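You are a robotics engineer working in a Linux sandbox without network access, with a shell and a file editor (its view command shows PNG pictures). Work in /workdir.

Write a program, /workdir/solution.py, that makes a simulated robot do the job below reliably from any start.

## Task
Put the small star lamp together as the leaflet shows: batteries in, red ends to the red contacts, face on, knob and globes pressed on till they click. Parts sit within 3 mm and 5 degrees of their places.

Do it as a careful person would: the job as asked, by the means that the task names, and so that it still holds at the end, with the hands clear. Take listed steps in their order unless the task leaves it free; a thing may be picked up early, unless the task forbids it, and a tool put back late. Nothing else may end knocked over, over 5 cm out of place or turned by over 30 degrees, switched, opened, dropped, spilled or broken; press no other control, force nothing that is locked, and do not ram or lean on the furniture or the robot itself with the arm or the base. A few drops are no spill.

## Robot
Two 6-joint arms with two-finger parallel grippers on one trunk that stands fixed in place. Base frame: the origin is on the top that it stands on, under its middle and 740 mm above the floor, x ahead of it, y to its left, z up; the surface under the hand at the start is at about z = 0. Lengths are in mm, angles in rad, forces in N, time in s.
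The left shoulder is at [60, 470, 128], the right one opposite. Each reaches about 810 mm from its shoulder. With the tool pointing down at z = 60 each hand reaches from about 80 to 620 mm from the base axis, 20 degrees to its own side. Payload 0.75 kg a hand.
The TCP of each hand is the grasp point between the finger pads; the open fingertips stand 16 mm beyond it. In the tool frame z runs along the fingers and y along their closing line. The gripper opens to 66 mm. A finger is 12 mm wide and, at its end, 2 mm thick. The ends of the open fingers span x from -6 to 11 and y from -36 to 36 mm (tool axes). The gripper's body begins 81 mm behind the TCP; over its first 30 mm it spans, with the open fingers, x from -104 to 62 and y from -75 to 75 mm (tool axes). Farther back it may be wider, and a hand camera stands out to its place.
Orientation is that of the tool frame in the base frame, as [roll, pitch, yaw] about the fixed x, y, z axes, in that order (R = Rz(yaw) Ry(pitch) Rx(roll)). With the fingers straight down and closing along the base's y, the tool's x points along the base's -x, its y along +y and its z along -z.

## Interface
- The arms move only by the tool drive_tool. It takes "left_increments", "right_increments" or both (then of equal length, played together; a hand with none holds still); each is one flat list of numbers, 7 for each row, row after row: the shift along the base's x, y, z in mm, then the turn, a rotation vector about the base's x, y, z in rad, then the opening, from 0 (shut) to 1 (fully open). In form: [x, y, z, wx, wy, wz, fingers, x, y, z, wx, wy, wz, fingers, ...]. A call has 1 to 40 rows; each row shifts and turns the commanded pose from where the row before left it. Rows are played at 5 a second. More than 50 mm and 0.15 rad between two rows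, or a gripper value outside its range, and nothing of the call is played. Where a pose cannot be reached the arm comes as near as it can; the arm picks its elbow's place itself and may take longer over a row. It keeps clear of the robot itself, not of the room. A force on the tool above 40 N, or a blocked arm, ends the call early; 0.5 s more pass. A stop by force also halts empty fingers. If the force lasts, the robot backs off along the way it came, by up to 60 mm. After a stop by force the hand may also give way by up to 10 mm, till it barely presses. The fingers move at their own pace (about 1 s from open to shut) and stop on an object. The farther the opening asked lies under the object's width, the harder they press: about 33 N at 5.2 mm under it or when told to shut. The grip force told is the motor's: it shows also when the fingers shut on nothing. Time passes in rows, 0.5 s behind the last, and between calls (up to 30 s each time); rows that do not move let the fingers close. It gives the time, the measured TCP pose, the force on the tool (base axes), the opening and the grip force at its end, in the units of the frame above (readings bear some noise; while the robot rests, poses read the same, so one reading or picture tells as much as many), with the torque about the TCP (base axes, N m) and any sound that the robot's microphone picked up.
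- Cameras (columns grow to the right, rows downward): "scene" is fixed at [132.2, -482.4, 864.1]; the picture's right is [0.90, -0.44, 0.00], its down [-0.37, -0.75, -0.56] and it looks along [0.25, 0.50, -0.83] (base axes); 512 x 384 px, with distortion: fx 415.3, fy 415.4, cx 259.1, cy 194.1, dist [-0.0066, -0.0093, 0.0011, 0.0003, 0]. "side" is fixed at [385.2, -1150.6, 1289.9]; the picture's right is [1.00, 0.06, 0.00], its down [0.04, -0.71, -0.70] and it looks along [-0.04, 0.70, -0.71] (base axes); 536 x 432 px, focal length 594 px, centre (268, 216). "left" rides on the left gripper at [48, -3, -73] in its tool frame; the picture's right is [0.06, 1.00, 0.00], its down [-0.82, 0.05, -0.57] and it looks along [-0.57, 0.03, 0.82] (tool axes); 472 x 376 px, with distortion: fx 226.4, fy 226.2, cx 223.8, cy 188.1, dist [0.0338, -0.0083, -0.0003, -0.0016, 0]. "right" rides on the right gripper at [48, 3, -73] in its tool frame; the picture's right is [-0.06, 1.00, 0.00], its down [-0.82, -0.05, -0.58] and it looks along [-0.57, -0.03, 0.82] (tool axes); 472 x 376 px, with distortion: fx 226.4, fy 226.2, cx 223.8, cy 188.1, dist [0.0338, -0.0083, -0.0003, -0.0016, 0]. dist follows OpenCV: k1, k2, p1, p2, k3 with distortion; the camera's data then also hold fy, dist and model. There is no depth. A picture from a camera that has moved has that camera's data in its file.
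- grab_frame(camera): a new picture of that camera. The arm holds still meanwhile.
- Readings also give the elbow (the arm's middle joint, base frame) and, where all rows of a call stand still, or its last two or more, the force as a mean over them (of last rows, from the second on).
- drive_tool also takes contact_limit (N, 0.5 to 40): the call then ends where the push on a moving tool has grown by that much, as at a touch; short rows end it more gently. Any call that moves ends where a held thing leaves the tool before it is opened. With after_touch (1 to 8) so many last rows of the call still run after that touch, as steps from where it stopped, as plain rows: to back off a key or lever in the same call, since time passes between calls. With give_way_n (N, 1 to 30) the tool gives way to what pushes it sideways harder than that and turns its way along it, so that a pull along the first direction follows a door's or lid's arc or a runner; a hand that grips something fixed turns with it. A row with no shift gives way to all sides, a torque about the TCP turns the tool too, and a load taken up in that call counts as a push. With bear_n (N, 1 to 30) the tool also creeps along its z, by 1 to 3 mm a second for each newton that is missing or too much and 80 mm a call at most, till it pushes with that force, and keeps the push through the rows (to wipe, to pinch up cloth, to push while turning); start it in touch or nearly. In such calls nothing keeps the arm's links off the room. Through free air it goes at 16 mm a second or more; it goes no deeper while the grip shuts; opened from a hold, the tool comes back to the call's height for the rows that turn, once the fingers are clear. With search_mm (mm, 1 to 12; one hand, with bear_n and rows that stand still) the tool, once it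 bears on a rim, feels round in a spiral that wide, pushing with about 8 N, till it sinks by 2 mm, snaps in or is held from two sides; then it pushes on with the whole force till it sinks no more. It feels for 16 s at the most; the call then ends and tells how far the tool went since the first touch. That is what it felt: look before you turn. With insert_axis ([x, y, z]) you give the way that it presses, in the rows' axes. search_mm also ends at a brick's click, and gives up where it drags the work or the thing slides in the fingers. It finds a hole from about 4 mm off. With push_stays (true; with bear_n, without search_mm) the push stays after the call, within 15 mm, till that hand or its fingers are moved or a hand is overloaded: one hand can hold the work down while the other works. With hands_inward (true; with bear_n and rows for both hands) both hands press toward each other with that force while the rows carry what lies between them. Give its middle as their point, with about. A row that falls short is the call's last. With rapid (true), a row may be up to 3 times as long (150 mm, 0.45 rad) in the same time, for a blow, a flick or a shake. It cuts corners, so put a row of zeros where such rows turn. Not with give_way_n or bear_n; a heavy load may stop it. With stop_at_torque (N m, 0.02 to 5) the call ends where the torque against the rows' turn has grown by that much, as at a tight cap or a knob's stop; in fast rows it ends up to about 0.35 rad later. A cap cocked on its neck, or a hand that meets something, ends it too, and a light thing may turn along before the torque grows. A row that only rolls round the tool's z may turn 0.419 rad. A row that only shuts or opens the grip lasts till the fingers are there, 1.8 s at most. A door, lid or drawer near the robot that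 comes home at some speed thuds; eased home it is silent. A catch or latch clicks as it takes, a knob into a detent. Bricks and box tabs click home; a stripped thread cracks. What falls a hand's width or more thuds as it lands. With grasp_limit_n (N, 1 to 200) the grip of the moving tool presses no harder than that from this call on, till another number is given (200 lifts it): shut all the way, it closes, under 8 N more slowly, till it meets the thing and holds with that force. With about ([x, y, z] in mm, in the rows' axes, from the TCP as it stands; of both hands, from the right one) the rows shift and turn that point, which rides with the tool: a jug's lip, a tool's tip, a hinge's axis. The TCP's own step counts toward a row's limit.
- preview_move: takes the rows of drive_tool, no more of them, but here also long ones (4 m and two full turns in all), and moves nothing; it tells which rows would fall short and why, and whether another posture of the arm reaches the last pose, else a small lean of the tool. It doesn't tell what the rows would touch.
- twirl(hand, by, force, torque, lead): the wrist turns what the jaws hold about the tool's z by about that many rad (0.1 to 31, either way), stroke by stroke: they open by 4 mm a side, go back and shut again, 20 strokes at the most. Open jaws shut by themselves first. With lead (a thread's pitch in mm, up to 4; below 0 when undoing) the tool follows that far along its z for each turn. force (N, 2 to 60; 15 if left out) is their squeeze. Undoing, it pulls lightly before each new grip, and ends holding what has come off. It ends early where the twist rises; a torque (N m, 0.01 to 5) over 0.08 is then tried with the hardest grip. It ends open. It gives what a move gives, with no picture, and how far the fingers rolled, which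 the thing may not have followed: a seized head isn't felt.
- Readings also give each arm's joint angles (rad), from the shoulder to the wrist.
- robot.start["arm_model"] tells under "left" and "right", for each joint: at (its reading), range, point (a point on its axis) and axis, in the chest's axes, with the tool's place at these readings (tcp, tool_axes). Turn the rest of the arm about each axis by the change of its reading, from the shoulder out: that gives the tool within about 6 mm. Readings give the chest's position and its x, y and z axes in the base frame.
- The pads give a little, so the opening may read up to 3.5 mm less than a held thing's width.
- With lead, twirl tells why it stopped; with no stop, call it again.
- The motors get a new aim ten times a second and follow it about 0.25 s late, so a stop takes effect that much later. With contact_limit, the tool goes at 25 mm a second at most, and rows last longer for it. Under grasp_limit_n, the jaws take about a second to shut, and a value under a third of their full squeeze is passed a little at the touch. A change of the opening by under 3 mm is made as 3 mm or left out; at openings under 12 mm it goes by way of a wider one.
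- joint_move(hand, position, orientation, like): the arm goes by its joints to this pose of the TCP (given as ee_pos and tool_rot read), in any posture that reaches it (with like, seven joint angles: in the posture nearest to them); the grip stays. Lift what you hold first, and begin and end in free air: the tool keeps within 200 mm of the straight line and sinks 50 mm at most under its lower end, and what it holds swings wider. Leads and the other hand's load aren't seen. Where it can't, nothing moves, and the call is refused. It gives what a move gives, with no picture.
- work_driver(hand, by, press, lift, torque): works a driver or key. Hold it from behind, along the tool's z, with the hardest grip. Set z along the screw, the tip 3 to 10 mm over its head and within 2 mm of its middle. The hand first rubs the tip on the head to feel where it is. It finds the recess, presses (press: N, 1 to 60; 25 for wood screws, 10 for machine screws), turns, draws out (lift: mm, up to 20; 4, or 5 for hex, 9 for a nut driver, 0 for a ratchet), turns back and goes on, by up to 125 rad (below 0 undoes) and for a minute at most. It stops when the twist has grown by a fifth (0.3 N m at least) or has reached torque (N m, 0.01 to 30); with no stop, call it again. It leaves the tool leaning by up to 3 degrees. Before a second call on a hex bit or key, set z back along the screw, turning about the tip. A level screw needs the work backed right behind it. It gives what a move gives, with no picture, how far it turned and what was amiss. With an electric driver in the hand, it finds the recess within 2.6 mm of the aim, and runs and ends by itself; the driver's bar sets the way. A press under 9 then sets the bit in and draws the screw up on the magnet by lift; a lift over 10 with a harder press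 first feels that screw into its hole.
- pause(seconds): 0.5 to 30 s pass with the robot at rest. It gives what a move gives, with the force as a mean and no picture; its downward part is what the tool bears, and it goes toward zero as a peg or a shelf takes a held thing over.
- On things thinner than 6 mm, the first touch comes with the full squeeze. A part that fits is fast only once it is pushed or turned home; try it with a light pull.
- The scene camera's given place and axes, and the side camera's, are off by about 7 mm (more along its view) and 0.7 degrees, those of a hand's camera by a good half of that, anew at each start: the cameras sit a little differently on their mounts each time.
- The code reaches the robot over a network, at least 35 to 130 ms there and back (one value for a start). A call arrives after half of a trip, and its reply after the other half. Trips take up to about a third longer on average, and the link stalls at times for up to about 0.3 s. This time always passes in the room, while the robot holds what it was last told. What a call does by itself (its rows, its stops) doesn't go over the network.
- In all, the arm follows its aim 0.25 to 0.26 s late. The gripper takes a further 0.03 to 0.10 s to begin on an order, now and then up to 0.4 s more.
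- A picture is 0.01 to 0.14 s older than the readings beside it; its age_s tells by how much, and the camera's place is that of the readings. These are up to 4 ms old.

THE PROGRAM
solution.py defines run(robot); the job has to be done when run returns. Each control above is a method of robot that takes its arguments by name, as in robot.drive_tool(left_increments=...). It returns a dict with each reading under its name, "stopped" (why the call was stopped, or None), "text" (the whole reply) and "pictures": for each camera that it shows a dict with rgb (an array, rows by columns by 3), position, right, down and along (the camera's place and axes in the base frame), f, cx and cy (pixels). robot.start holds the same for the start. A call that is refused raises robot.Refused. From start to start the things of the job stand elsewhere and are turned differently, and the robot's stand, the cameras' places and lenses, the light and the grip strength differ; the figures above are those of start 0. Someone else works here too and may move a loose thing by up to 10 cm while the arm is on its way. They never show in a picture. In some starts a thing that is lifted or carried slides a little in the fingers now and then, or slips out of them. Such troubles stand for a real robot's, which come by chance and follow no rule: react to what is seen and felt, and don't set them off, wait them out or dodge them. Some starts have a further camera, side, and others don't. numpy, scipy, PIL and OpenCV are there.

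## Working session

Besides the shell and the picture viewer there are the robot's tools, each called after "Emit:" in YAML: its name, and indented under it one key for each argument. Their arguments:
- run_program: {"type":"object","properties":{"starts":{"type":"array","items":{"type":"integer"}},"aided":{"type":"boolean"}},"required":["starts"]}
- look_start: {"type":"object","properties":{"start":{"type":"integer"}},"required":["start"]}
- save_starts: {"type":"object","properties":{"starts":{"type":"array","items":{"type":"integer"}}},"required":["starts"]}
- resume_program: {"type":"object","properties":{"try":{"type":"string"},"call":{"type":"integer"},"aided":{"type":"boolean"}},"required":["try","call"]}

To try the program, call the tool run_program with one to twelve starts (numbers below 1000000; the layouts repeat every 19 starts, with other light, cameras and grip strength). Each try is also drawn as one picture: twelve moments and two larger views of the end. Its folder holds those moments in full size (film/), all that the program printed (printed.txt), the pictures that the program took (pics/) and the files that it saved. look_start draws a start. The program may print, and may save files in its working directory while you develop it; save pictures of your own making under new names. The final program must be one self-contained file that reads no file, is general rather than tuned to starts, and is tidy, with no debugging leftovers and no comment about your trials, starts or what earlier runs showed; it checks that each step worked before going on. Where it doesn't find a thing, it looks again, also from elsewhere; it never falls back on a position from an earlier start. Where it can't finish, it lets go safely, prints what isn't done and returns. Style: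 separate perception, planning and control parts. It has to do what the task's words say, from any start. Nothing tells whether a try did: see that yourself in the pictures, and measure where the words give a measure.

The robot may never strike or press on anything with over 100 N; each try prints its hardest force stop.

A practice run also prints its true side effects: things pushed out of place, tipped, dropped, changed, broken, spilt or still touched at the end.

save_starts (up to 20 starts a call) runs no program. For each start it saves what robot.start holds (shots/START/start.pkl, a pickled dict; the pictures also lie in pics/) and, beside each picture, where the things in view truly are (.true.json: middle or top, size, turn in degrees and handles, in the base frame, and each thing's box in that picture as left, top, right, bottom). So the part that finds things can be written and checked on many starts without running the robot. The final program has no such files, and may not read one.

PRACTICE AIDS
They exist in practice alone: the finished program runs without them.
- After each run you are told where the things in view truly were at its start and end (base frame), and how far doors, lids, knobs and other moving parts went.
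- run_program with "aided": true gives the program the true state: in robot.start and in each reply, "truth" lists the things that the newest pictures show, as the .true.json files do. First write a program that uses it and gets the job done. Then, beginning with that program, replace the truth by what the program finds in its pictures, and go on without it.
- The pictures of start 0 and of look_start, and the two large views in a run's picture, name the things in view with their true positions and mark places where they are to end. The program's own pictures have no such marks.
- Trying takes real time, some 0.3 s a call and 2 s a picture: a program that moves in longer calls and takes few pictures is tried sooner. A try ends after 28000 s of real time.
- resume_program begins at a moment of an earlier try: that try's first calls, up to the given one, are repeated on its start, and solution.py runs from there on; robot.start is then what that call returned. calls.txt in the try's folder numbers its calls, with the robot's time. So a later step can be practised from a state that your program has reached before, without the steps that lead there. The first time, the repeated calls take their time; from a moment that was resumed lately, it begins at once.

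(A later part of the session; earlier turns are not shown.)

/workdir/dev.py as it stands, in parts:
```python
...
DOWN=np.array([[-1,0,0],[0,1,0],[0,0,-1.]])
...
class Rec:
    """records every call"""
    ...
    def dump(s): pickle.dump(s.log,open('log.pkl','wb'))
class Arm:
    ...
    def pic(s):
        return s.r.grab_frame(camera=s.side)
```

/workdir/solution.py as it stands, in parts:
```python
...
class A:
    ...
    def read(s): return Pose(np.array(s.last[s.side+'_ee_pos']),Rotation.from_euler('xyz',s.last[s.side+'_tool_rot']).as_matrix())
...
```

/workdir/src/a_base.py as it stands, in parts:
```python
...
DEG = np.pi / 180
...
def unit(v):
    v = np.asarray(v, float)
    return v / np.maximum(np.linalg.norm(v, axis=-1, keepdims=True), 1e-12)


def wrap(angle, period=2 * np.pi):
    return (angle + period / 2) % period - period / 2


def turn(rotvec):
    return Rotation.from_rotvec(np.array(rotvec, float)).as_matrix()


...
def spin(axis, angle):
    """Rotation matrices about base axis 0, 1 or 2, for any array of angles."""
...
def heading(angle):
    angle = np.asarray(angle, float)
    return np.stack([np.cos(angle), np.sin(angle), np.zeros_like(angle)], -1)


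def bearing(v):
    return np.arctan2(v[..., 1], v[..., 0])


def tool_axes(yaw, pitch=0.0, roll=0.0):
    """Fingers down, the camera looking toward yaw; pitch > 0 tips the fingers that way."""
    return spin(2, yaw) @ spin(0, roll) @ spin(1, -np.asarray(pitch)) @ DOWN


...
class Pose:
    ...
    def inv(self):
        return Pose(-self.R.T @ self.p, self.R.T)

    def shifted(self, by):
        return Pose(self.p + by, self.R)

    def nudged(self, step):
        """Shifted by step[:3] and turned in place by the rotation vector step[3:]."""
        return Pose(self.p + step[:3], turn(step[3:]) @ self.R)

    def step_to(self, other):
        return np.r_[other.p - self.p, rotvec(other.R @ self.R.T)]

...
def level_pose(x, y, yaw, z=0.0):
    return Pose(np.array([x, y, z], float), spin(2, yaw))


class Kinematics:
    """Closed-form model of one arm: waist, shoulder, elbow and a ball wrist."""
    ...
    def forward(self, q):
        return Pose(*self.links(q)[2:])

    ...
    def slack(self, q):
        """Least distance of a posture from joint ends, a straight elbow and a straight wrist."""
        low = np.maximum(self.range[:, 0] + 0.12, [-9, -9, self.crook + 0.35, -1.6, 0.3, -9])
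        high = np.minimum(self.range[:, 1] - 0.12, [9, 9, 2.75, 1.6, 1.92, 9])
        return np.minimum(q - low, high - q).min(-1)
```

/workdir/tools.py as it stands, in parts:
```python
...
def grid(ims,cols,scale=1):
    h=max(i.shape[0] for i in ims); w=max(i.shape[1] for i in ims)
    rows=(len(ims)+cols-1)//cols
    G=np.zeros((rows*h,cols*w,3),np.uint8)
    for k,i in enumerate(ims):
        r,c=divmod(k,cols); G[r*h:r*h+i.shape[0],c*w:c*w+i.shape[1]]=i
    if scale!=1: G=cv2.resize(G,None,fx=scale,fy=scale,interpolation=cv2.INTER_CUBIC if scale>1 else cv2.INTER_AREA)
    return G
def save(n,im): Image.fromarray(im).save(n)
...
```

View /workdir/v/a.png

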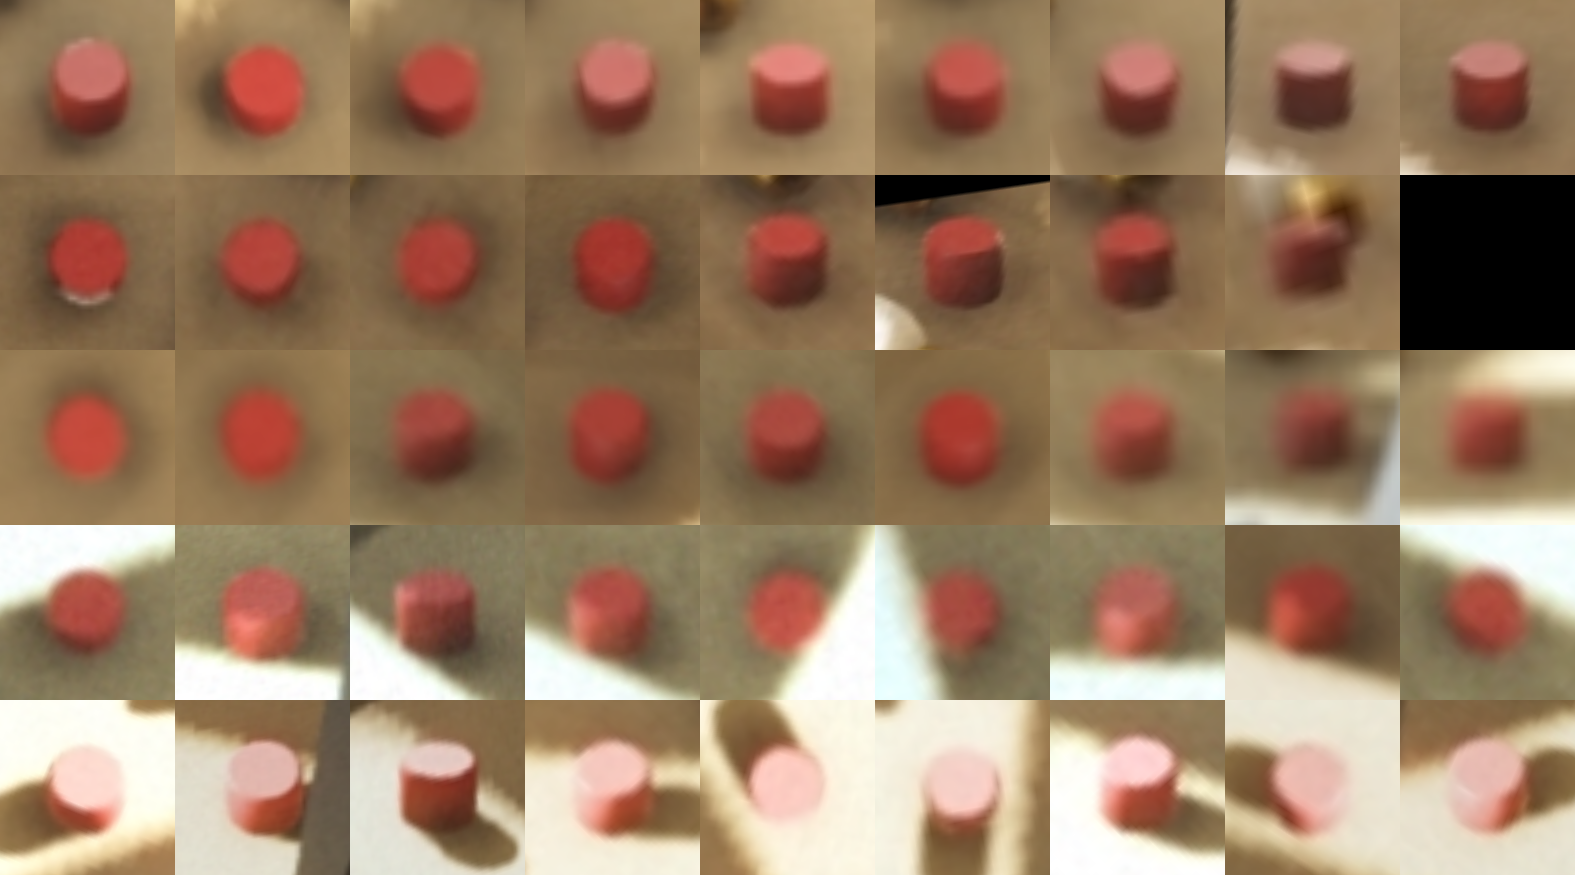

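```bash
cd /workdir && cat > src/b_shapes.py <<'EOF'


# ======================================================================
# Perception: the shapes of the things, each in its own frame
# ======================================================================

POSTS = np.vstack([np.zeros(3), 76 * heading(np.arange(5) * 72 * DEG)])
POST_RADIUS, POST_TOP = 4.75, 58.4
CASE_STAR, CASE_TOP, CASE_WALL = (127.7, 61.75), 30.0, 3.45
HOLDERS = np.array([[-21.0, 0, 17], [21.0, 0, 17]])      # a seated battery's middle; red end toward -y
SPINDLE, SPINDLE_TOP = np.array([-42.6, 0, 0]), 45.5
BATTERY_RADIUS, BATTERY_HALF, BATTERY_BAND = 7.0, 25.0, 12.0    # along x; red from the band to +x
KNOB_RADIUS, KNOB_HALF = 9.0, 7.0
BALL_RADIUS, CAP_RADIUS, CAP_END = 13.5, 9.0, 20.5      # origin in the ball, the cap toward -z
GLOBE_TILT = 77 * DEG                                   # of a globe that lies on the table

# One open finger in the tool frame: the tip's two corners and the roots of its two long edges.
FINGER = np.array([[8.74, 33.14, 16.88], [-1.19, 32.71, 15.85], [-25.1, 39.4, -50], [19.0, 56.3, -35]])
FULL_OPENING = 66.0


def joined(*edges):
    """Edges are pairs of points and tangents."""
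    return tuple(np.concatenate(part) for part in zip(*edges))


def kept(edges, keep):
    return edges[0][keep], edges[1][keep]


def segments(starts, ends, count):
    along = np.linspace(0.06, 0.94, count)[:, None]
    starts, ends = np.atleast_2d(starts), np.atleast_2d(ends)
    return (starts[:, None] + (ends - starts)[:, None] * along).reshape(-1, 3), \
        np.repeat(unit(ends - starts), count, 0)


def circles(centres, radius, count):
    angles = np.arange(count) * 2 * np.pi / count
    centres = np.atleast_2d(centres)
    return (centres[:, None] + radius * heading(angles)).reshape(-1, 3), \
        np.tile(heading(angles + np.pi / 2), (len(centres), 1))


def facing(eye, edges):
    """How squarely the upright face under a counter-clockwise edge looks at the eye."""
    return np.sum(np.cross(edges[1], Z) * unit(eye - edges[0]), -1)


def flanks(eye, feet, radius, low, high, count):
    """The two outline edges of upright cylinders."""
    feet = np.atleast_2d(feet)
    sight = eye - feet
    swing = np.arccos(np.minimum(radius / np.hypot(sight[:, 0], sight[:, 1]), 1))
    feet = np.vstack([(feet + radius * heading(bearing(sight) + side * swing))[swing > 1.15]
                      for side in (-1, 1)])
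    return segments(feet + low * Z, feet + high * Z, count)


def star_corners(star):
    return heading(np.arange(10) * 36 * DEG) * np.tile(star, 5)[:, None]


def star_distance(points, star):
    """Distance beyond the nearest side of a five-pointed star; negative inside."""
    tip, notch = star_corners(star)[:2]
    folded = heading(np.abs(wrap(bearing(points), 72 * DEG))) * np.hypot(points[..., :1], points[..., 1:2])
    return (folded - tip) @ unit(np.cross(notch - tip, Z))


def star_edges(star, z, count, inset=0.0):
    corners = star_corners(star) * (1 + inset / star_distance(np.zeros(3), star)) + z * Z
    return segments(corners, np.roll(corners, -1, 0), count)


def sight_lines(eye, points, length=110):
    return points[:, None] + unit(eye - points)[:, None] * np.arange(1.5, length, 2)[:, None]


def behind_rods(eye, points, feet, radius, top):
    """Which points an upright cylinder hides from the eye, other than their own."""
    lines = sight_lines(eye, points)
    inside = np.linalg.norm(lines[..., None, :2] - feet[:, :2], axis=-1) < radius + 1
    own = np.linalg.norm(points[:, None, :2] - feet[:, :2], axis=-1) < radius + 1.2
    return (inside & (lines[..., 2:] < top) & ~own[:, None]).any((1, 2))


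def post_edges(eye, feet, low):
    dots = circles(feet + POST_TOP * Z, 3.1, 6)
    return joined(flanks(eye, feet, POST_RADIUS, low, 54, int((54 - low) / 7) + 1),
                  kept(dots, unit(eye - dots[0])[:, 2] > 0.6))


def case_shape(eye):
    """The edges of the open case that show from the eye."""
    rim, foot = star_edges(CASE_STAR, CASE_TOP, 12), star_edges(CASE_STAR, 0, 12)
    sides = np.array([[x + 10.25 * s, -13 * s, 10] for x in HOLDERS[:, 0] for s in (-1, 1)])
    holders = segments(sides, sides * [1, -1, 1], 5)
    edges = joined(kept(rim, facing(eye, rim) < 0), kept(foot, facing(eye, foot) > 0.08),
                   star_edges(CASE_STAR, CASE_TOP, 8, CASE_WALL), post_edges(eye, POSTS, 10),
                   kept(holders, facing(eye, holders) < 0.03))
    lines = sight_lines(eye, edges[0])
    in_wall = (np.abs(star_distance(lines, CASE_STAR) + CASE_WALL / 2) < 1.5) & (lines[..., 2] < CASE_TOP)
    return kept(edges, ~in_wall.any(1) & ~behind_rods(eye, edges[0], POSTS, POST_RADIUS, POST_TOP))


def drum_edges(eye, radius, low, high, count=16):
    """The outline and the near end's rim of a cylinder about the z axis."""
    parts = [flanks(eye, np.zeros(3), radius, low, high, max(2, int((high - low) / 4)))]
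    for z, outward in ((low, -1), (high, 1)):
        rim = circles(z * Z, radius, count)
        parts.append(kept(rim, (facing(eye, rim) > 0) | ((eye[2] - z) * outward > 0)))
    return joined(*parts)


def knob_shape(eye):
    return drum_edges(eye, KNOB_RADIUS, -KNOB_HALF, KNOB_HALF, 20)


def battery_shape(eye):
    lay = spin(1, np.pi / 2)
    band = circles(BATTERY_BAND * Z, BATTERY_RADIUS, 16)
    edges = joined(drum_edges(eye @ lay, BATTERY_RADIUS, -BATTERY_HALF, BATTERY_HALF),
                   kept(band, facing(eye @ lay, band) > 0.2))
    return edges[0] @ lay.T, edges[1] @ lay.T


def ball_shape(eye, count=28):
    sight, ratio = unit(eye), BALL_RADIUS / np.linalg.norm(eye)
    across = unit(np.cross(sight, [0.6, 0.48, 0.64]))
    frame = np.array([across, np.cross(sight, across), sight])
    points, tangents = circles(BALL_RADIUS * ratio * Z, BALL_RADIUS * np.sqrt(1 - ratio ** 2), count)
    return points @ frame, tangents @ frame


def globe_shape(eye):
    neck = -np.sqrt(BALL_RADIUS ** 2 - CAP_RADIUS ** 2)
    ball, cap = ball_shape(eye), drum_edges(eye, CAP_RADIUS, -CAP_END, neck - 0.5, 20)
    to_cap = unit(cap[0] - eye)
    nearest = eye + to_cap * np.minimum(-to_cap @ eye, np.linalg.norm(cap[0] - eye, axis=1))[:, None]
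    lines = ball[0][:, None] + unit(eye - ball[0])[:, None] * np.arange(0, 25, 2)[:, None]
    in_cap = (np.hypot(lines[..., 0], lines[..., 1]) < CAP_RADIUS) & (np.abs(lines[..., 2] + 15) < 5.5)
    return joined(kept(ball, ~in_cap.any(1)), kept(cap, np.linalg.norm(nearest, axis=1) > BALL_RADIUS + 0.1))


def finger_corners(opening):
    one = FINGER - (FULL_OPENING - opening) / 2 * Y
    return one, one * [1, -1, 1]


def finger_shape(eye):
    return joined(*[segments(corners[a], corners[b], count) for corners in finger_corners(FULL_OPENING)
                    for a, b, count in ((0, 1, 5), (1, 2, 14), (0, 3, 12))])
EOF
cat > src/c_vision.py <<'EOF'


# ======================================================================
# Perception: pictures, and laying a shape over them
# ======================================================================

def sample(image, pixels):
    """The image's values at an array of pixels of any shape."""
    flat = np.asarray(pixels, np.float32).reshape(-1, 2)
    padded = np.zeros((len(flat) // 1024 + 1, 1024, 2), np.float32)
    padded.reshape(-1, 2)[:len(flat)] = flat
    values = cv2.remap(image, padded, None, cv2.INTER_LINEAR).reshape((-1,) + image.shape[2:])
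    return values[:len(flat)].reshape(np.shape(pixels)[:-1] + image.shape[2:])


class Picture:
    """A picture with its lens, its camera's pose and a mask of what isn't blocked."""

    def __init__(self, data, pose):
        self.data, self.pose = data, pose
        self.rgb = np.asarray(data["rgb"], np.float32)
        self.light = cv2.GaussianBlur((self.rgb / 255) ** 2.4, (0, 0), 0.6)
        self.focal = np.array([data["f"], data.get("fy", data["f"])])
        self.centre = np.array([data["cx"], data["cy"]]) - 0.5
        self.dist = np.array(data.get("dist", np.zeros(5)))
        self.free = np.pad(np.ones(np.subtract(self.rgb.shape[:2], 6), np.float32), 3)

    def project(self, points):
        local = (points - self.pose.p) @ self.pose.R
        depth = np.maximum(local[..., 2], 1)
        x, y = local[..., 0] / depth, local[..., 1] / depth
        k1, k2, p1, p2, k3 = self.dist
        r2 = np.minimum(x * x + y * y, 3)
        gain = 1 + r2 * (k1 + r2 * (k2 + r2 * k3))
        bent = np.stack([x * gain + 2 * p1 * x * y + p2 * (r2 + 2 * x * x),
                         y * gain + 2 * p2 * x * y + p1 * (r2 + 2 * y * y)], -1)
        return np.where(local[..., 2:] > 1, np.clip(bent * self.focal + self.centre, -5e3, 5e3), -5e3)

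    def open_at(self, pixels):
        return sample(self.free, pixels) > 0.99

    def sees(self, points):
        return self.open_at(self.project(points))

    def block(self, pixels, margin):
        hull = cv2.convexHull(np.round(pixels).astype(np.int32))
        cv2.fillConvexPoly(self.free, hull, 0)
        cv2.polylines(self.free, [hull], True, 0, 2 * margin)

    def block_fingers(self, tool, opening, margin):
        for corners in finger_corners(opening):
            near, far, far_root, near_root = self.project(tool(corners))
            self.block([near, far, far + 4 * (far_root - far), near + 6 * (near_root - near)], margin)


@dataclass
class Fit:
    pose: Pose
    weight: np.ndarray      # information on a nudge in the thing's own frame, in 1 / pixel^2
    share: float            # of the edge points in view, those found in their places
    count: int


def moved_by(pose, step):
    """The pose after a small step in its own frame."""
    return pose @ Pose(step[:3], turn(step[3:]))


def edge_profiles(pictures, shape, pose, offsets):
    """Edge strength across each edge point in view, and the pixels it moves by a step of the pose."""
    strengths, motions = [np.zeros((0, len(offsets)))], [np.zeros((0, 6))]
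    for picture in pictures:
        edges = shape(pose.inv()(picture.pose.p))
        points, tangents = kept(edges, picture.sees(pose(edges[0])))
        pixels = picture.project(pose(points))
        along = unit(picture.project(pose(points + 0.1 * tangents)) - pixels)
        across = along[:, ::-1] * [1, -1]
        spots = pixels[:, None] + across[:, None] * offsets[:, None]
        before, after = (sum(sample(picture.light, spots + (side * across + k * along)[:, None])
                             for k in (-0.8, 0, 0.8)) / 3 for side in (-0.5, 0.5))
        level = ndimage.uniform_filter1d((before + after).mean(-1) / 2, int(5 / (offsets[1] - offsets[0])), axis=1)
        if offsets[-1] < 3:
            level = level.mean(1, keepdims=True)
        strengths.append(np.linalg.norm(after - before, axis=-1) / (3 * level + 0.04) * picture.open_at(spots))
        slope = np.stack([np.sum((picture.project(pose(points + 0.01 * e)) - pixels) * across, 1) / 0.01
                          for e in np.eye(3)], 1)
        motions.append(np.hstack([slope, np.cross(points, slope)]))
    return np.vstack(strengths), np.vstack(motions)


def search_shape(pictures, shape, pose, spread, reaches, seed=0):
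    """Coarse stage: a random search for the pose whose edges gather the most strength."""
    rng, prior = np.random.default_rng(seed), np.diag(1 / np.square(spread))
    gone = np.zeros(6)
    for reach in reaches:
        offsets = np.arange(-reach - 4, reach + 4.1, 0.5)
        strength, motion = edge_profiles(pictures, shape, pose, offsets)
        if len(motion) < 8:
            break
        strength = strength / (strength + 0.08)
        strength -= 0.7 * ndimage.uniform_filter1d(strength, 15, axis=1)
        mean = np.zeros(6)
        scatter = np.linalg.inv(prior + motion.T @ motion / len(motion) / (reach / 3) ** 2)
        for _ in range(7):
            width = max(0.5, np.sqrt(np.sum(motion @ scatter * motion) / len(motion)) / 3.5)
            smooth = ndimage.gaussian_filter1d(strength, 2 * width, axis=1)
            steps = mean + rng.standard_normal((500, 6)) @ np.linalg.cholesky(scatter).T
            cells = np.clip(np.round(2 * (steps @ motion.T - offsets[0])).astype(int), 0, len(offsets) - 1)
            score = smooth[np.arange(len(motion)), cells].sum(1) - 0.1 * np.square((steps + gone) / spread).sum(1)
            best = steps[np.argsort(-score)[:40]]
            mean, scatter = best.mean(0), 0.75 * np.cov(best.T) + 0.25 * scatter
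        pose, gone = moved_by(pose, mean), gone + mean
    return pose, gone


def align(pictures, shape, pose, spread, reaches=(), seed=0):
    """Fits a shape to the pictures.

    spread is how far the pose may be off along and about its own axes; reaches are the pixel
    ranges of the coarse passes that are needed to get within a pixel or two.
    """
    spread = np.asarray(spread, float)
    pose, gone = search_shape(pictures, shape, pose, spread, reaches, seed)
    prior = np.diag(1 / np.square(spread))
    for reach in (2.0, 1.5, 1.2):
        offsets = np.arange(-reach - 0.5, reach + 0.6, 0.25)
        strength, motion = edge_profiles(pictures, shape, pose, offsets)
        if len(motion) < 8:
            return Fit(pose, np.zeros((6, 6)), 0.0, 0)
        left, middle, right = strength[:, :-2], strength[:, 1:-1], strength[:, 2:]
        peaks = (middle >= left) & (middle > right) & (middle > 0.03)
        at = np.arange(len(motion)), np.argmax(peaks * middle * np.exp(-(offsets[1:-1] / reach) ** 2), 1)
        bend = np.minimum(left[at] - 2 * middle[at] + right[at], -1e-9)
        found = np.where(peaks[at], offsets[1:-1][at[1]] + 0.125 * (left[at] - right[at]) / bend, 0)
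        step = np.zeros(6)
        for _ in range(5):
            miss = motion @ step - found
            trust = peaks[at] / (1 + (miss / 0.5) ** 2)
            weight = motion.T @ (motion * trust[:, None])
            step = np.linalg.solve(weight + prior, motion.T @ (trust * found) - prior @ gone)
        pose, gone = moved_by(pose, step), gone + step
    return Fit(pose, weight, float(np.mean(peaks[at] & (np.abs(miss) < 0.7))), len(miss))


def ground_grid(low, high, cell, z=0.0):
    x, y = np.meshgrid(np.arange(low[0], high[0], cell), np.arange(low[1], high[1], cell), indexing="ij")
    return np.stack([x, y, np.full(x.shape, float(z))], -1)


def dark_stars(picture, star, z, count=2):
    """Rough poses of the best dark, colourless five-pointed stars on the table."""
    cell, half = 3, 50
    points = ground_grid((-50, -450), (750, 750), cell, z)
    pixels = picture.project(points)
    colour, seen = sample(cv2.GaussianBlur(picture.rgb, (0, 0), 0.8), pixels), picture.open_at(pixels)
    brightness = colour.mean(-1)
    warmth = (colour[..., 0] - colour[..., 2]) / (brightness + 10)
    shade = seen & (brightness < 170)
    if shade.sum() < 500:
        return []
    grey = np.clip(6 * (0.5 * np.percentile(warmth[shade], 70) - warmth), -1, 0.9)
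    grey = np.where(shade, grey, -1.0 * seen).astype(np.float32)
    patch = ground_grid((-half * cell,) * 2, (half * cell + 1,) * 2, cell)
    yaws, scores = np.arange(-36, 36, 3) * DEG, []
    for yaw in yaws:
        beyond = star_distance(patch @ spin(2, yaw), star)
        template = ((beyond < 0) & (beyond > -20)).astype(np.float32) - ((beyond > 4) & (beyond < 22))
        scores.append(cv2.matchTemplate(grey, template / np.abs(template).sum(), cv2.TM_CCORR))
    scores, poses = np.array(scores), []
    for _ in range(count):
        k, i, j = np.unravel_index(scores.argmax(), scores.shape)
        if scores[k, i, j] > 0.2:
            poses.append(level_pose(*points[i + half, j + half, :2], yaws[k]))
        scores[:, max(i - 35, 0):i + 35, max(j - 35, 0):j + 35] = -1
    return poses


def colour_at(picture, points):
    """The mean colour at those of the points that are in view, or None."""
    pixels = picture.project(points)
    seen = picture.open_at(pixels)
    return sample(picture.rgb, pixels[seen]).mean(0) if seen.any() else None


def find_case(picture):
    """The open case's pose from one picture whose camera is known to some degrees, or None."""
    loose, best = [15, 15, 15, 0.08, 0.08, 0.08], None
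    for rough in dark_stars(picture, CASE_STAR, 20):
        for k in range(5):
            fit = align([picture], case_shape, rough @ level_pose(0, 0, k * 72 * DEG), loose, (14, 8, 4), k)
            if fit.count > 150 and fit.share > 0.45 and (best is None or fit.share > best.share):
                best = fit
    if best is None:
        return None
    floor = np.array([[x + dx, y, 10] for x in HOLDERS[:, 0] for dx in (-5, 5) for y in (-15, -5, 5, 15)])
    poses = [best.pose @ level_pose(0, 0, k * 72 * DEG) for k in range(5)]
    pose = max(poses, key=lambda p: np.median(sample(picture.rgb, picture.project(p(floor)))[:, 1]))
    return align([picture], case_shape, pose, loose)
EOF
cat > src/d_calibration.py <<'EOF'


# ======================================================================
# Perception: where a hand and its camera truly are
# ======================================================================

class Calibration:
    """Learns, from views of the case and of the fingers, how an arm's readings are off.

    The terms: six joint zeros, the camera's seat (six), the give of shoulder and elbow under
    the arm's weight, and the shift (three) and tilt (two) of the arm's foot.
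    """

    SPREAD = np.r_[[0.025, 0.012, 0.012, 0.05, 0.035, 0.04], [4.5] * 3, [0.007] * 3,
                   [0.008, 0.004], [3.0] * 3, [0.005] * 2]

    def __init__(self, kinematics, seat):
        self.kin, self.given_seat = kinematics, seat
        self.terms = np.zeros(len(self.SPREAD))
        self.sightings = []         # joint readings, the case's pose in the camera's frame, weight
        self.fingers = None         # the tool's pose in the camera's frame, weight

    def seat(self, terms=None):
        """The camera's pose in the tool frame."""
        return self.given_seat.nudged((self.terms if terms is None else terms)[6:12])

    def _errors(self, q, terms):
        return terms[:6] + np.r_[0, terms[12:14], 0, 0, 0] * self.kin.levers(q)

    def _foot(self, terms):
        tilt = turn([*terms[17:19], 0])
        return Pose(self.kin.shoulder - tilt @ self.kin.shoulder + terms[14:17], tilt)

    def tool(self, q, terms=None):
        """The tool's true pose at these joint readings."""
        terms = self.terms if terms is None else terms
        return self._foot(terms) @ self.kin.forward(q + self._errors(q, terms))

    def readings(self, p, axes):
        """The joint readings at which the tool truly has these poses."""
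        back = self._foot(self.terms).inv()
        true = self.kin.inverse(back(p), back.R @ axes)
        return true - self._errors(true - self.terms[:6], self.terms)

    @staticmethod
    def _whitener(fit, floor):
        scatter = np.linalg.inv(fit.weight + 1e-6 * np.eye(6)) * 0.4 ** 2 + np.diag(np.square(floor))
        return np.linalg.cholesky(np.linalg.inv(scatter)).T

    def add_case(self, q, picture, fit):
        self.sightings.append((q, picture.pose.inv() @ fit.pose, self._whitener(fit, [0.15] * 3 + [0.001] * 3)))

    def add_fingers(self, picture, fit):
        self.fingers = picture.pose.inv() @ fit.pose, self._whitener(fit, [0.05] * 3 + [0.0005] * 3)

    def solve(self, case, case_spread):
        """Fits the terms and the case's level pose; returns that pose and each sighting's misfit."""
        def misses(x):
            terms, inverse = x[3:], level_pose(*x[:3]).inv()
            seat, origin = self.seat(terms), level_pose(0, 0, 0)
            rows = [white @ origin.step_to(inverse @ self.tool(q, terms) @ seat @ seen)
                    for q, seen, white in self.sightings]
            if self.fingers:
                rows.append(self.fingers[1] @ origin.step_to(seat @ self.fingers[0]))
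            return np.array(rows)

        guess = np.r_[case.p[:2], case.yaw, np.zeros_like(self.terms)]
        spread = np.r_[case_spread, case_spread, case_spread / 250, self.SPREAD]
        x = least_squares(lambda x: np.r_[3 * np.arcsinh(misses(x).ravel() / 3), (x - guess) / spread],
                          np.r_[guess[:3], self.terms], x_scale=spread, max_nfev=25).x
        self.terms = x[3:]
        return level_pose(*x[:3]), np.sqrt(np.square(misses(x)).mean(1))[:len(self.sightings)]
EOF
cat > src/f_arm.py <<'EOF'


# ======================================================================
# Control: one arm
# ======================================================================

class Setback(Exception):
    """A step didn't work out; the message says which."""


class Arm:
    """Moves one hand to true poses, making up for the joints' sag and friction."""

    SAG = np.array([0, 0.65, 0.55, 0.38, 0.62, 0]) * DEG            # per unit of lever
    DRAG = np.array([0.19, 0.25, 0.40, 0.14, 0.10, 0.33]) * DEG     # a sliding joint's lag
    DRAG_BY_LOAD = np.array([0, 0.26, 0, 0, 0, 0]) * DEG
    STIFFNESS = np.array([43, 265, 227, 10.4, 37, 10.4]) * 1000     # N mm per rad

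    def __init__(self, robot, side):
        self.robot, self.side, self.reply = robot, side, robot.start
        self.kin = Kinematics(robot.start["arm_model"][side], np.array(robot.start["chest position"]))
        data = robot.start["pictures"][side]
        u, _, v = np.linalg.svd(np.column_stack([data["right"], data["down"], data["along"]]))
        self.calibration = Calibration(self.kin, self.reading.inv() @ Pose(np.array(data["position"]), u @ v))
        self.mask_margin = 26
        self.grip = min(1.0, self.width / FULL_OPENING)
        self.way = np.sign(self.kin.levers(self.q).round(1))        # how each joint moved last
        self.aim = self.kin.forward(self.q + self._lead(self.q, 0 * self.way))
        lean = np.cross(self.aim.R[:, 2], -Z)
        if np.linalg.norm(lean) < 3 * DEG:
            self.aim = self.aim.nudged(np.r_[0, 0, 0, lean])

    @property
    def reading(self):
        return Pose(np.array(self.reply[self.side + "_ee_pos"], float),
                    Rotation.from_euler("xyz", self.reply[self.side + "_tool_rot"]).as_matrix())

    @property
    def q(self):
        reading = self.reading
        return self.kin.inverse(reading.p, reading.R)

    @property
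    def pose(self):
        return self.calibration.tool(self.q)

    @property
    def width(self):
        return self.reply[self.side + "_gripper_width"]

    @property
    def force(self):
        return np.array(self.reply.get(self.side + "_mean force", self.reply[self.side + "_force"]))

    def joints_for(self, pose):
        return self.calibration.readings(pose.p, pose.R)

    def look(self):
        data = self.robot.grab_frame(camera=self.side)["pictures"][self.side]
        tool = self.pose
        picture = Picture(data, tool @ self.calibration.seat())
        picture.block_fingers(tool, self.width, self.mask_margin)
        return picture

    def _lead(self, q, way):
        """How far a joint's aim has to be from where it is to come to rest."""
        levers = self.kin.levers(q)
        return way * (self.DRAG + self.DRAG_BY_LOAD * np.abs(levers)) - self.SAG * levers

    def _play(self, aims, hold, **options):
        """Sends the aim through these poses, then holds it for some rows."""
        rows = []
        for aim in aims:
            step = self.aim.step_to(aim)
            parts = int(max(np.linalg.norm(step[:3]) / 48, np.linalg.norm(step[3:]) / 0.145)) + 1
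            rows += [[*step / parts, self.grip]] * parts
            self.aim = aim
        rows += [[0, 0, 0, 0, 0, 0, self.grip]] * hold
        for first in range(0, len(rows), 40):
            self.reply = self.robot.drive_tool(
                **{self.side + "_increments": np.ravel(rows[first:first + 40]).tolist()}, **options)
            if self.reply["stopped"] or "out of reach" in self.reply["text"]:
                self.aim = self.reading
                raise Setback(f"the {self.side} arm was stopped: {self.reply['stopped'] or 'out of reach'}")

    def follow(self, path, hold=2, afresh=False):
        """Takes the joints along a path of readings; unless afresh, the present lag is carried on."""
        last = self.q
        bias = 0 if afresh else wrap(self.kin.inverse(self.aim.p, self.aim.R) - last) - self._lead(last, self.way)
        aims = []
        for q in path:
            self.way = np.where(np.abs(q - last) > 0.04 * DEG, np.sign(q - last), self.way)
            last = np.where(np.abs(q - last) > 0.04 * DEG, q, last)
            aims.append(self.kin.forward(last + self._lead(last, self.way) + bias))
        self._play(aims, hold)

    def joint_path(self, start, end, stride=36.0):
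        a, b = self.kin.forward(start), self.kin.forward(end)
        turned = max(np.abs(end - start).max(), np.linalg.norm(a.step_to(b)[3:]))
        count = int(max(np.linalg.norm(b.p - a.p) / stride, turned / (stride * 0.0033))) + 1
        return start + np.linspace(0, 1, count + 1)[1:, None] * (end - start)

    def straight_path(self, start, end, stride=20.0):
        step = start.step_to(end)
        count = int(max(np.linalg.norm(step[:3]) / stride, np.linalg.norm(step[3:]) / (stride * 0.005))) + 1
        return np.array([self.joints_for(start.nudged(step * k / count)) for k in range(1, count + 1)])

    def swing(self, pose, hold=2):
        self.follow(self.joint_path(self.q, self.joints_for(pose)), hold, afresh=True)

    def slide(self, pose, stride=20.0, hold=2):
        self.follow(self.straight_path(self.pose, pose, stride), hold)

    def set_fingers(self, opening, **options):
        self.grip = float(np.clip(opening / FULL_OPENING, 0, 1))
        self._play([], 3, **options)
EOF
cat > build.py <<'EOF'
import glob,sys
src=''.join(open(f).read() for f in sorted(glob.glob('/workdir/src/[a-z]_*.py')))
open('/workdir/lamp.py','w').write(src)
if len(sys.argv)>1 and sys.argv[1]=='final': open('/workdir/solution.py','w').write(src)
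EOF
python3 build.py && cat > t1.py <<'EOF'
import os; os.environ['OMP_NUM_THREADS']='1'; os.environ['OPENBLAS_NUM_THREADS']='1'
from lamp import *; from tools import *; import time
np.set_printoptions(precision=2,suppress=True,linewidth=200)
class Replay:
    def __init__(s,L): s.L=L; s.start=L[0][2]; s.i=0
    def grab_frame(s,camera): return s.L[s.i][2]
def at(R,arm,i): R.i=i; arm.reply=[r for n,k,r in R.L[:i] if n!='grab_frame'][-1]
if __name__=='__main__':
  for s in [0,1,13,15,16,18]:
    L=log('006_start%d'%s); R=Replay(L); case=None
    for side,ids in(('right',[3,30,34,38,42,46,50,54,56]),('left',[64,66,70,74,78,82,86,90,92])):
        arm=Arm(R,side); c=arm.calibration; t0=time.time(); pics=[]; sh=[]
        for i in ids:
            if L[i][0]!='grab_frame': i+=1
            at(R,arm,i); pic=arm.look(); pics.append(pic)
            if not c.sightings: f=find_case(pic); case=f.pose if case is None else case
            else: f=max((align([pic],case_shape,level_pose(*case.p[:2],case.yaw),[10,10,10,.05,.05,.05],(14,8,4),k) for k in range(2)),key=lambda f:f.share)
            sh.append(round(f.share,2))
            if f.share>.45: c.add_case(arm.q,pic,f); case,m=c.solve(case,50 if side=='right' else 1)
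        d=dict(pic.data,rgb=np.median([p.rgb for p in pics],0)); mp=Picture(d,c.seat()); f=align([mp],finger_shape,level_pose(0,0,0),[2,2,2,.01,.01,.02],(8,4)); c.add_fingers(mp,f); case,m=c.solve(case,50 if side=='right' else 1)
        print(s,side[0],sh,'fing',round(f.share,2),f.pose.p,'case',case.p,round(case.yaw/DEG,2),m.max().round(1),c.terms[:6]/DEG,c.terms[6:9],round(time.time()-t0,1))
EOF
python3 t1.py
```

```text
0 r [0.81, 0.91, 0.9, 0.86, 0.84, 0.89, 0.85, 0.84, 0.84] fing 0.98 [-0.2   0.09 -0.4 ] case [310.07 -28.06   0.  ] 0.28 1.2 [-0.    0.17 -0.16  0.65 -2.37  2.62] [-0.97  0.27  6.09] 6.5
0 l [0.83, 0.9, 0.91, 0.82, 0.91, 0.87, 0.8, 0.87, 0.79] fing 0.92 [ 0.37 -0.03 -0.76] case [309.22 -26.96   0.  ] 0.51 1.4 [-0.34  0.56  0.04  2.66 -0.45 -0.42] [ 4.17  0.82 -1.76] 5.8
1 r [0.78, 0.86, 0.9, 0.91, 0.9, 0.86, 0.9, 0.87, 0.84] fing 0.95 [ 0.01  0.01 -0.58] case [308.45  65.96   0.  ] -0.37 1.0 [-0.   -0.04 -0.41 -1.84  0.5  -0.92] [ 5.61  5.39 -4.31] 4.7
1 l [0.77, 0.76, 0.87, 0.8, 0.86, 0.82, 0.82, 0.81, 0.75] fing 0.93 [ 0.24  0.   -0.54] case [304.36  67.32   0.  ] 0.42 1.3 [ 1.73 -0.7  -0.09 -4.02  0.99 -1.23] [-5.63 -1.92  4.93] 4.8
13 r [0.79, 0.9, 0.89, 0.88, 0.84, 0.89, 0.86, 0.8, 0.84] fing 0.97 [-0.23  0.15 -0.64] case [308.49 -35.6    0.  ] -0.82 0.9 [-0.    0.56 -0.16 -2.68  0.32  0.3 ] [-4.42 -3.47  0.53] 4.6
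13 l [0.8, 0.87, 0.86, 0.85, 0.92, 0.83, 0.8, 0.88, 0.84] fing 0.9 [ 0.15 -0.06 -0.38] case [303.68 -31.56   0.  ] 0.48 1.2 [ 0.12 -0.1  -0.22  0.94  1.66  0.79] [ 3.75 -6.12 -3.54] 4.6
15 r [0.66, 0.84, 0.88, 0.82, 0.88, 0.86, 0.8, 0.78, 0.8] fing 0.91 [-0.15  0.03  0.47] case [289.91  24.73   0.  ] 0.54 1.5 [-0.   -0.03  0.3   1.94  2.03  0.54] [-1.88 -2.26  4.  ] 7.2
15 l [0.72, 0.78, 0.86, 0.8, 0.85, 0.77, 0.77, 0.72, 0.79] fing 0.87 [ 0.15 -0.1  -0.75] case [292.07  23.59   0.  ] 0.22 1.8 [-1.19 -0.57 -0.01  4.08  2.88  3.23] [  5.2   -6.71 -10.89] 6.1Traceback (most recent call last):
  File "/workdir/t1.py", line 16, in <module>
    if not c.sightings: f=find_case(pic); case=f.pose if case is None else case
                                               ^^^^^^
AttributeError: 'NoneType' object has no attribute 'pose'
```

```bash
cd /workdir && cat > t2.py <<'EOF'
from t1 import *
ims=[]
for s in [0,1,2,5,6,8,11,13,15,16,17,18]:
    L=log('006_start%d'%s); R=Replay(L); T={t['name']:t for r in L for t in r[2].get('truth',[])}; C=np.array(T['star lamp case']['centre'])[:2]-[12,0]; out=[]
    for side,i in(('right',3),('left',64)):
        if L[i][0]!='grab_frame': i+=1
        arm=Arm(R,side); at(R,arm,i); pic=arm.look(); f=find_case(pic)
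        out.append((np.round(f.pose.p[:2]-C),round(f.pose.yaw/DEG),round(f.share,2),f.count) if f else [p.p for p in dark_stars(pic,CASE_STAR,20)])
        if not f: ims.append(pic.rgb.astype(np.uint8))
    print(s,out)
if ims: save('v/a.png',grid(ims,3))
EOF
python3 t2.py
```

```text
0 [(array([  4., -16.]), 3, 0.81, 241), (array([-10.,  -8.]), 0, 0.83, 242)]
1 [(array([4., 1.]), -1, 0.78, 236), (array([15.,  4.]), -1, 0.77, 221)]
2 [(array([-6.,  7.]), -2, 0.75, 253), (array([-19., -15.]), -1, 0.87, 231)]
5 [(array([-9.,  1.]), 2, 0.73, 205), (array([10.,  7.]), -1, 0.82, 225)]
6 [(array([ -2., -16.]), -1, 0.8, 251), (array([-0., -7.]), 0, 0.82, 243)]
8 [(array([11.,  0.]), -1, 0.68, 238), (array([-1.,  6.]), 0, 0.81, 247)]
11 [(array([-21.,  16.]), -1, 0.83, 279), (array([-3.,  6.]), 1, 0.83, 247)]
13 [(array([-18.,   6.]), 0, 0.79, 267), (array([  4., -11.]), 1, 0.8, 244)]
15 [(array([ 1., 17.]), 1, 0.66, 238), (array([ -6., -19.]), 4, 0.72, 273)]
16 [[array([307., 141.,   0.]), array([445., -90.,   0.])], (array([ -7., -23.]), -3, 0.74, 257)]
17 [(array([-2., -7.]), -3, 0.74, 235), (array([18.,  9.]), -1, 0.83, 219)]
18 [(array([15., -1.]), 2, 0.72, 243), (array([-7., -8.]), 3, 0.75, 245)]
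```

View /workdir/v/a.png

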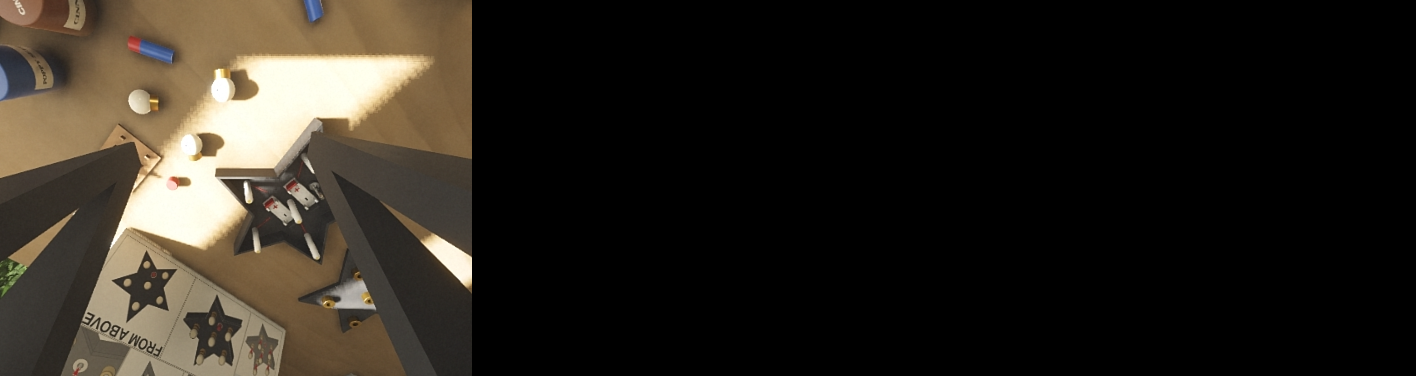

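```bash
cd /workdir && python3 - <<'EOF'
s=open('src/d_calibration.py').read()
i=s.index("    def solve(self")
s=s[:i]+'''    def misses(self, terms, case):
        """A row of weighted misfits for each sighting, the fingers' last."""
        seat, origin, inverse = self.seat(terms), level_pose(0, 0, 0), case.inv()
        rows = [white @ origin.step_to(inverse @ self.tool(q, terms) @ seat @ seen)
                for q, seen, white in self.sightings]
        if self.fingers:
            rows.append(self.fingers[1] @ origin.step_to(seat @ self.fingers[0]))
        return np.reshape(rows, (-1, 6))


def solve_calibrations(calibrations, case):
    """Fits the arms' terms together with the case's level pose, and returns that pose."""
    def costs(x):
        misses = [c.misses(terms, level_pose(*x[:3])).ravel()
                  for c, terms in zip(calibrations, x[3:].reshape(len(calibrations), -1))]
        return np.r_[3 * np.arcsinh(np.concatenate(misses) / 3), (x - middle) / spread]

    spread = np.r_[60, 60, 0.2, np.tile(Calibration.SPREAD, len(calibrations))]
    start = np.r_[case.p[:2], case.yaw, np.ravel([c.terms for c in calibrations])]
    middle = np.r_[start[:3], np.zeros(len(start) - 3)]
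    x = least_squares(costs, start, x_scale=spread, max_nfev=20, ftol=1e-4).x
    for calibration, terms in zip(calibrations, x[3:].reshape(len(calibrations), -1)):
        calibration.terms = terms
    return level_pose(*x[:3])
'''
open('src/d_calibration.py','w').write(s)
EOF
cat > stage.py <<'EOF'
# dev: early stages shared by physics tests
import os; os.environ['OMP_NUM_THREADS']='1'; os.environ['OPENBLAS_NUM_THREADS']='1'
import sys,pickle; sys.path.insert(0,'/workdir')
from lamp import *
from dev import Rec
np.set_printoptions(precision=1,suppress=True,linewidth=200)
BODY=np.array([[x,y,z] for x in(-104,62) for y in(-75,75) for z in(-81,-111)],float)
def viewing(arm,point,axes,distance):
    seat=arm.calibration.seat(); return Pose(point-axes@(seat.p+distance*unit([-.25,0,.97])),axes)
def calibration_views(arm,case,count=9):
    poses=[viewing(arm,case.p+25*Z,tool_axes(y*DEG,p*DEG,r*DEG),d) for y in range(-180,180,30) for p in(-35,-15,5,25) for r in(-25,0,25) for d in(200,270)]
    out=unit(case.p*[1,1,0])
    ok=lambda P: arm.kin.slack(arm.joints_for(P))>.03 and P.p[2]>135 and P(BODY)[:,2].min()>135 and ((P(BODY)-case.p)@X).max()<190 and np.hypot(*P(BODY)[:,:2].T).min()>120
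    poses=[P for P in poses if ok(P)]; q=np.array([arm.joints_for(P) for P in poses])*[2,2,1,2,2,.6]
    pick=[int(np.argmin([np.linalg.norm(P.p-arm.pose.p)+100*np.linalg.norm(P.step_to(arm.pose)[3:]) for P in poses]))]
    while len(pick)<count: pick.append(int(np.linalg.norm(q[:,None]-q[pick],axis=2).min(1).argmax()))
    return [poses[k] for k in sorted(pick,key=lambda k:q[k,5])]
def park(arm):
    s=1 if arm.side=='left' else -1
    if arm.pose.p[2]<140: arm.slide(arm.pose.shifted((150-arm.pose.p[2])*Z),35,0)
    arm.swing(Pose(np.array([330,s*430,230.]),DOWN),0)
def calibrate(robot):
    arms={s:Arm(robot,s) for s in('right','left')}; case=None; done=[]
    park(arms['left'])
    for side,arm in arms.items():
        c=arm.calibration; pics=[]; done.append(c); sh=[]
        if case is None:
            for p,yaw in(((300,-60,230),0),((270,10,230),45),((300,-120,230),-30)):
                arm.swing(Pose(np.array(p,float),tool_axes(yaw*DEG,5*DEG))); pic=arm.look(); pics.append(pic); f=find_case(pic)
                if f: break
            c.add_case(arm.q,pic,f); case=solve_calibrations(done,f.pose)
        for P in calibration_views(arm,case):
            arm.swing(P,3); pic=arm.look(); pics.append(pic); w=1 if len(c.sightings)<2 else .4
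            f=max((align([pic],case_shape,case,w*np.array([15,15,12,.06,.06,.06]),(24,14,8,4)[w<1:],k) for k in range(3)),key=lambda f:f.share); sh.append(int(100*f.share))
            if f.share>.55: c.add_case(arm.q,pic,f); case=solve_calibrations(done[-1:] if len(done)==1 else done,case)
        mp=Picture(dict(pic.data,rgb=np.median([p.rgb for p in pics],0)),c.seat()); f=align([mp],finger_shape,level_pose(0,0,0),[2,2,2,.01,.01,.02],(8,4)); c.add_fingers(mp,f)
        case=solve_calibrations(done,case); arm.mask_margin=4
        print(side,sh,int(100*f.share),f.pose.p,'miss',np.sqrt((c.misses(c.terms,case)**2).mean(1)).max().round(1),case.p,round(case.yaw/DEG,1))
        park(arm)
    return arms,case
EOF
cat > solution.py <<'EOF'
import sys; sys.path.insert(0,'/workdir')
from stage import *
def run(robot):
    robot=Rec(robot)
    try: main(robot)
    finally: robot.dump()
def main(robot):
    a=Arm(robot,'right'); park(Arm(robot,'left')); rng=np.random.default_rng(0); out=[]
    for k in range(14):
        ang=rng.uniform(50,85)*DEG; P=Pose(a.kin.shoulder*[1,1,0]+rng.uniform(380,570)*heading(ang)+130*Z,tool_axes(rng.uniform(0,2)))
        E=[]
        a.swing(P.shifted(50*Z),0); a.slide(P.shifted(20*Z)); E.append(a.pose.step_to(P.shifted(20*Z)))
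        for dz in(14,9,5,2,0,0,0):
            a.slide(P.shifted(dz*Z),hold=3); E.append(a.pose.step_to(P.shifted(dz*Z)))
        a.slide(P.shifted(-20*Z),stride=5,hold=3); E.append(a.pose.step_to(P.shifted(-20*Z)))
        a.slide(P.shifted(20*Z),stride=10,hold=3); E.append(a.pose.step_to(P.shifted(20*Z)))
        E=np.array(E); out.append(np.c_[E[:,:3]@spin(2,ang),E[:,3:]@spin(2,ang)/DEG])
    pickle.dump(np.array(out),open('err.pkl','wb'))
    print(np.sqrt((np.array(out)**2).mean(0)).T)
EOF
```

```text
(no output)
```

```bash
cd /workdir && python3 build.py
```

```text
(no output)
```

Emit:
run_program:
  starts: [0,4]

```text
start 0: the program ran to its end; ended at 252 s after 155 calls; force stops 0; side effects: none; picture: runs/007_start0/film.png
truly, at the start (base frame, mm): star face plate middle [348.0, 253.0, 10.0], turned -54.0 degrees; battery middle [199.0, -268.0, 7.0], turned -57.0 degrees; battery middle [467.0, -183.0, 7.0], turned -55.0 degrees; lamp globe middle [282.0, -191.0, 13.0], turned 32.0 degrees; lamp globe middle [340.0, -265.0, 13.0], turned 9.0 degrees; lamp globe middle [119.0, -220.0, 13.0], turned -68.0 degrees; lamp globe middle [566.0, -246.0, 13.0], turned 72.0 degrees; lamp globe middle [255.0, -293.0, 13.0], turned 26.0 degrees; lamp globe middle [364.0, -188.0, 13.0], turned -162.0 degrees; dimmer knob middle [515.0, -256.0, 7.0], turned -99.0 degrees; star lamp case middle [315.0, -30.0, 29.0], turned -90.0 degrees; cinnamon tin middle [308.0, -385.0, 43.0], turned -124.0 degrees; cloves tin middle [228.0, -385.0, 43.0], turned -56.0 degrees; battery card middle [426.0, -255.0, 6.0], turned -90.0 degrees; poppy seeds tin middle [388.0, -385.0, 43.0], turned -107.0 degrees; leaflet middle [631.0, 20.0, 133.0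], turned -90.0 degrees
truly, at the end (base frame, mm): star face plate middle [348.0, 253.0, 10.0], turned -54.0 degrees; battery middle [199.0, -268.0, 7.0], turned -57.0 degrees; battery middle [467.0, -183.0, 7.0], turned -55.0 degrees; lamp globe middle [282.0, -191.0, 13.0], turned 32.0 degrees; lamp globe middle [340.0, -265.0, 13.0], turned 9.0 degrees; lamp globe middle [119.0, -220.0, 13.0], turned -68.0 degrees; lamp globe middle [566.0, -246.0, 13.0], turned 72.0 degrees; lamp globe middle [255.0, -293.0, 13.0], turned 26.0 degrees; lamp globe middle [364.0, -188.0, 13.0], turned -162.0 degrees; dimmer knob middle [515.0, -256.0, 7.0], turned -99.0 degrees; star lamp case middle [315.0, -30.0, 29.0], turned -90.0 degrees; salt mill head middle [323.0, 455.0, 20.0], turned 90.0 degrees; pepper mill barrel middle [358.0, 540.0, 46.0], turned 90.0 degrees; drive plate middle [218.0, 475.0, 6.0], turned 90.0 degrees; knurled top nut middle [283.0, 545.0, 9.0], turned 90.0 degrees; salt grinding ring middle [218.0, 550.0, 7.0], turned 90.0 degrees
[[1.6 0.7 0.8 0.6 0.8 1.  0.8 0.7 1.7 1.1]
 [1.  1.1 1.1 0.7 1.1 0.7 0.8 1.  1.  0.8]
 [1.7 1.  1.5 2.2 2.  1.1 1.5 1.2 1.5 1.4]
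 [0.2 0.2 0.2 0.2 0.2 0.2 0.2 0.2 0.2 0.2]
 [0.2 0.2 0.2 0.2 0.3 0.1 0.3 0.2 0.3 0.2]
 [0.2 0.2 0.2 0.2 0.3 0.2 0.2 0.3 0.3 0.2]]

start 4: the program ran to its end; ended at 254 s after 155 calls; force stops 0; side effects: none; picture: runs/007_start4/film.png
truly, at the start (base frame, mm): star face plate middle [303.0, 268.0, 10.0], turned -177.0 degrees; battery middle [254.0, -263.0, 7.0], turned 175.0 degrees; battery middle [274.0, -213.0, 7.0], turned 8.0 degrees; lamp globe middle [130.0, -188.0, 13.0], turned -94.0 degrees; lamp globe middle [196.0, -259.0, 13.0], turned 175.0 degrees; lamp globe middle [319.0, -311.0, 13.0], turned -67.0 degrees; lamp globe middle [469.0, -185.0, 13.0], turned -20.0 degrees; lamp globe middle [100.0, -263.0, 13.0], turned -134.0 degrees; lamp globe middle [344.0, -227.0, 13.0], turned -180.0 degrees; dimmer knob middle [548.0, -249.0, 7.0], turned -72.0 degrees; cinnamon tin middle [308.0, -385.0, 43.0], turned -124.0 degrees; star lamp case middle [315.0, -30.0, 29.0], turned -90.0 degrees; poppy seeds tin middle [388.0, -385.0, 43.0], turned -107.0 degrees; cloves tin middle [228.0, -385.0, 43.0], turned -56.0 degrees; mace tin middle [308.0, -465.0, 43.0], turned -90.0 degrees; thyme tin middle [388.0, -465.0, 43.0], turned -73.0 degrees
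truly, at the end (base frame, mm): star face plate middle [303.0, 268.0, 10.0], turned -177.0 degrees; battery middle [254.0, -263.0, 7.0], turned 175.0 degrees; battery middle [274.0, -213.0, 7.0], turned 8.0 degrees; lamp globe middle [130.0, -188.0, 13.0], turned -94.0 degrees; lamp globe middle [196.0, -259.0, 13.0], turned 175.0 degrees; lamp globe middle [319.0, -311.0, 13.0], turned -67.0 degrees; lamp globe middle [469.0, -185.0, 13.0], turned -20.0 degrees; lamp globe middle [100.0, -263.0, 13.0], turned -134.0 degrees; lamp globe middle [344.0, -227.0, 13.0], turned -180.0 degrees; dimmer knob middle [548.0, -249.0, 7.0], turned -72.0 degrees; star lamp case middle [315.0, -30.0, 29.0], turned -90.0 degrees; salt mill head middle [323.0, 455.0, 20.0], turned 90.0 degrees; pepper mill barrel middle [358.0, 540.0, 46.0], turned 90.0 degrees; drive plate middle [218.0, 475.0, 6.0], turned 90.0 degrees; knurled top nut middle [283.0, 545.0, 9.0], turned 90.0 degrees; salt grinding ring middle [218.0, 550.0, 7.0], turned 90.0 degrees
[[0.7 0.6 0.5 0.6 0.6 0.6 0.5 1.  1.  0.8]
 [0.8 0.6 0.6 0.8 0.6 0.6 0.9 0.8 0.9 0.8]
 [0.9 0.9 1.5 1.8 1.5 1.1 1.2 1.4 1.5 1.6]
 [0.2 0.2 0.1 0.2 0.1 0.2 0.2 0.2 0.2 0.2]
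 [0.2 0.2 0.1 0.3 0.2 0.3 0.2 0.3 0.3 0.2]
 [0.2 0.2 0.2 0.2 0.2 0.2 0.2 0.2 0.2 0.2]]
```

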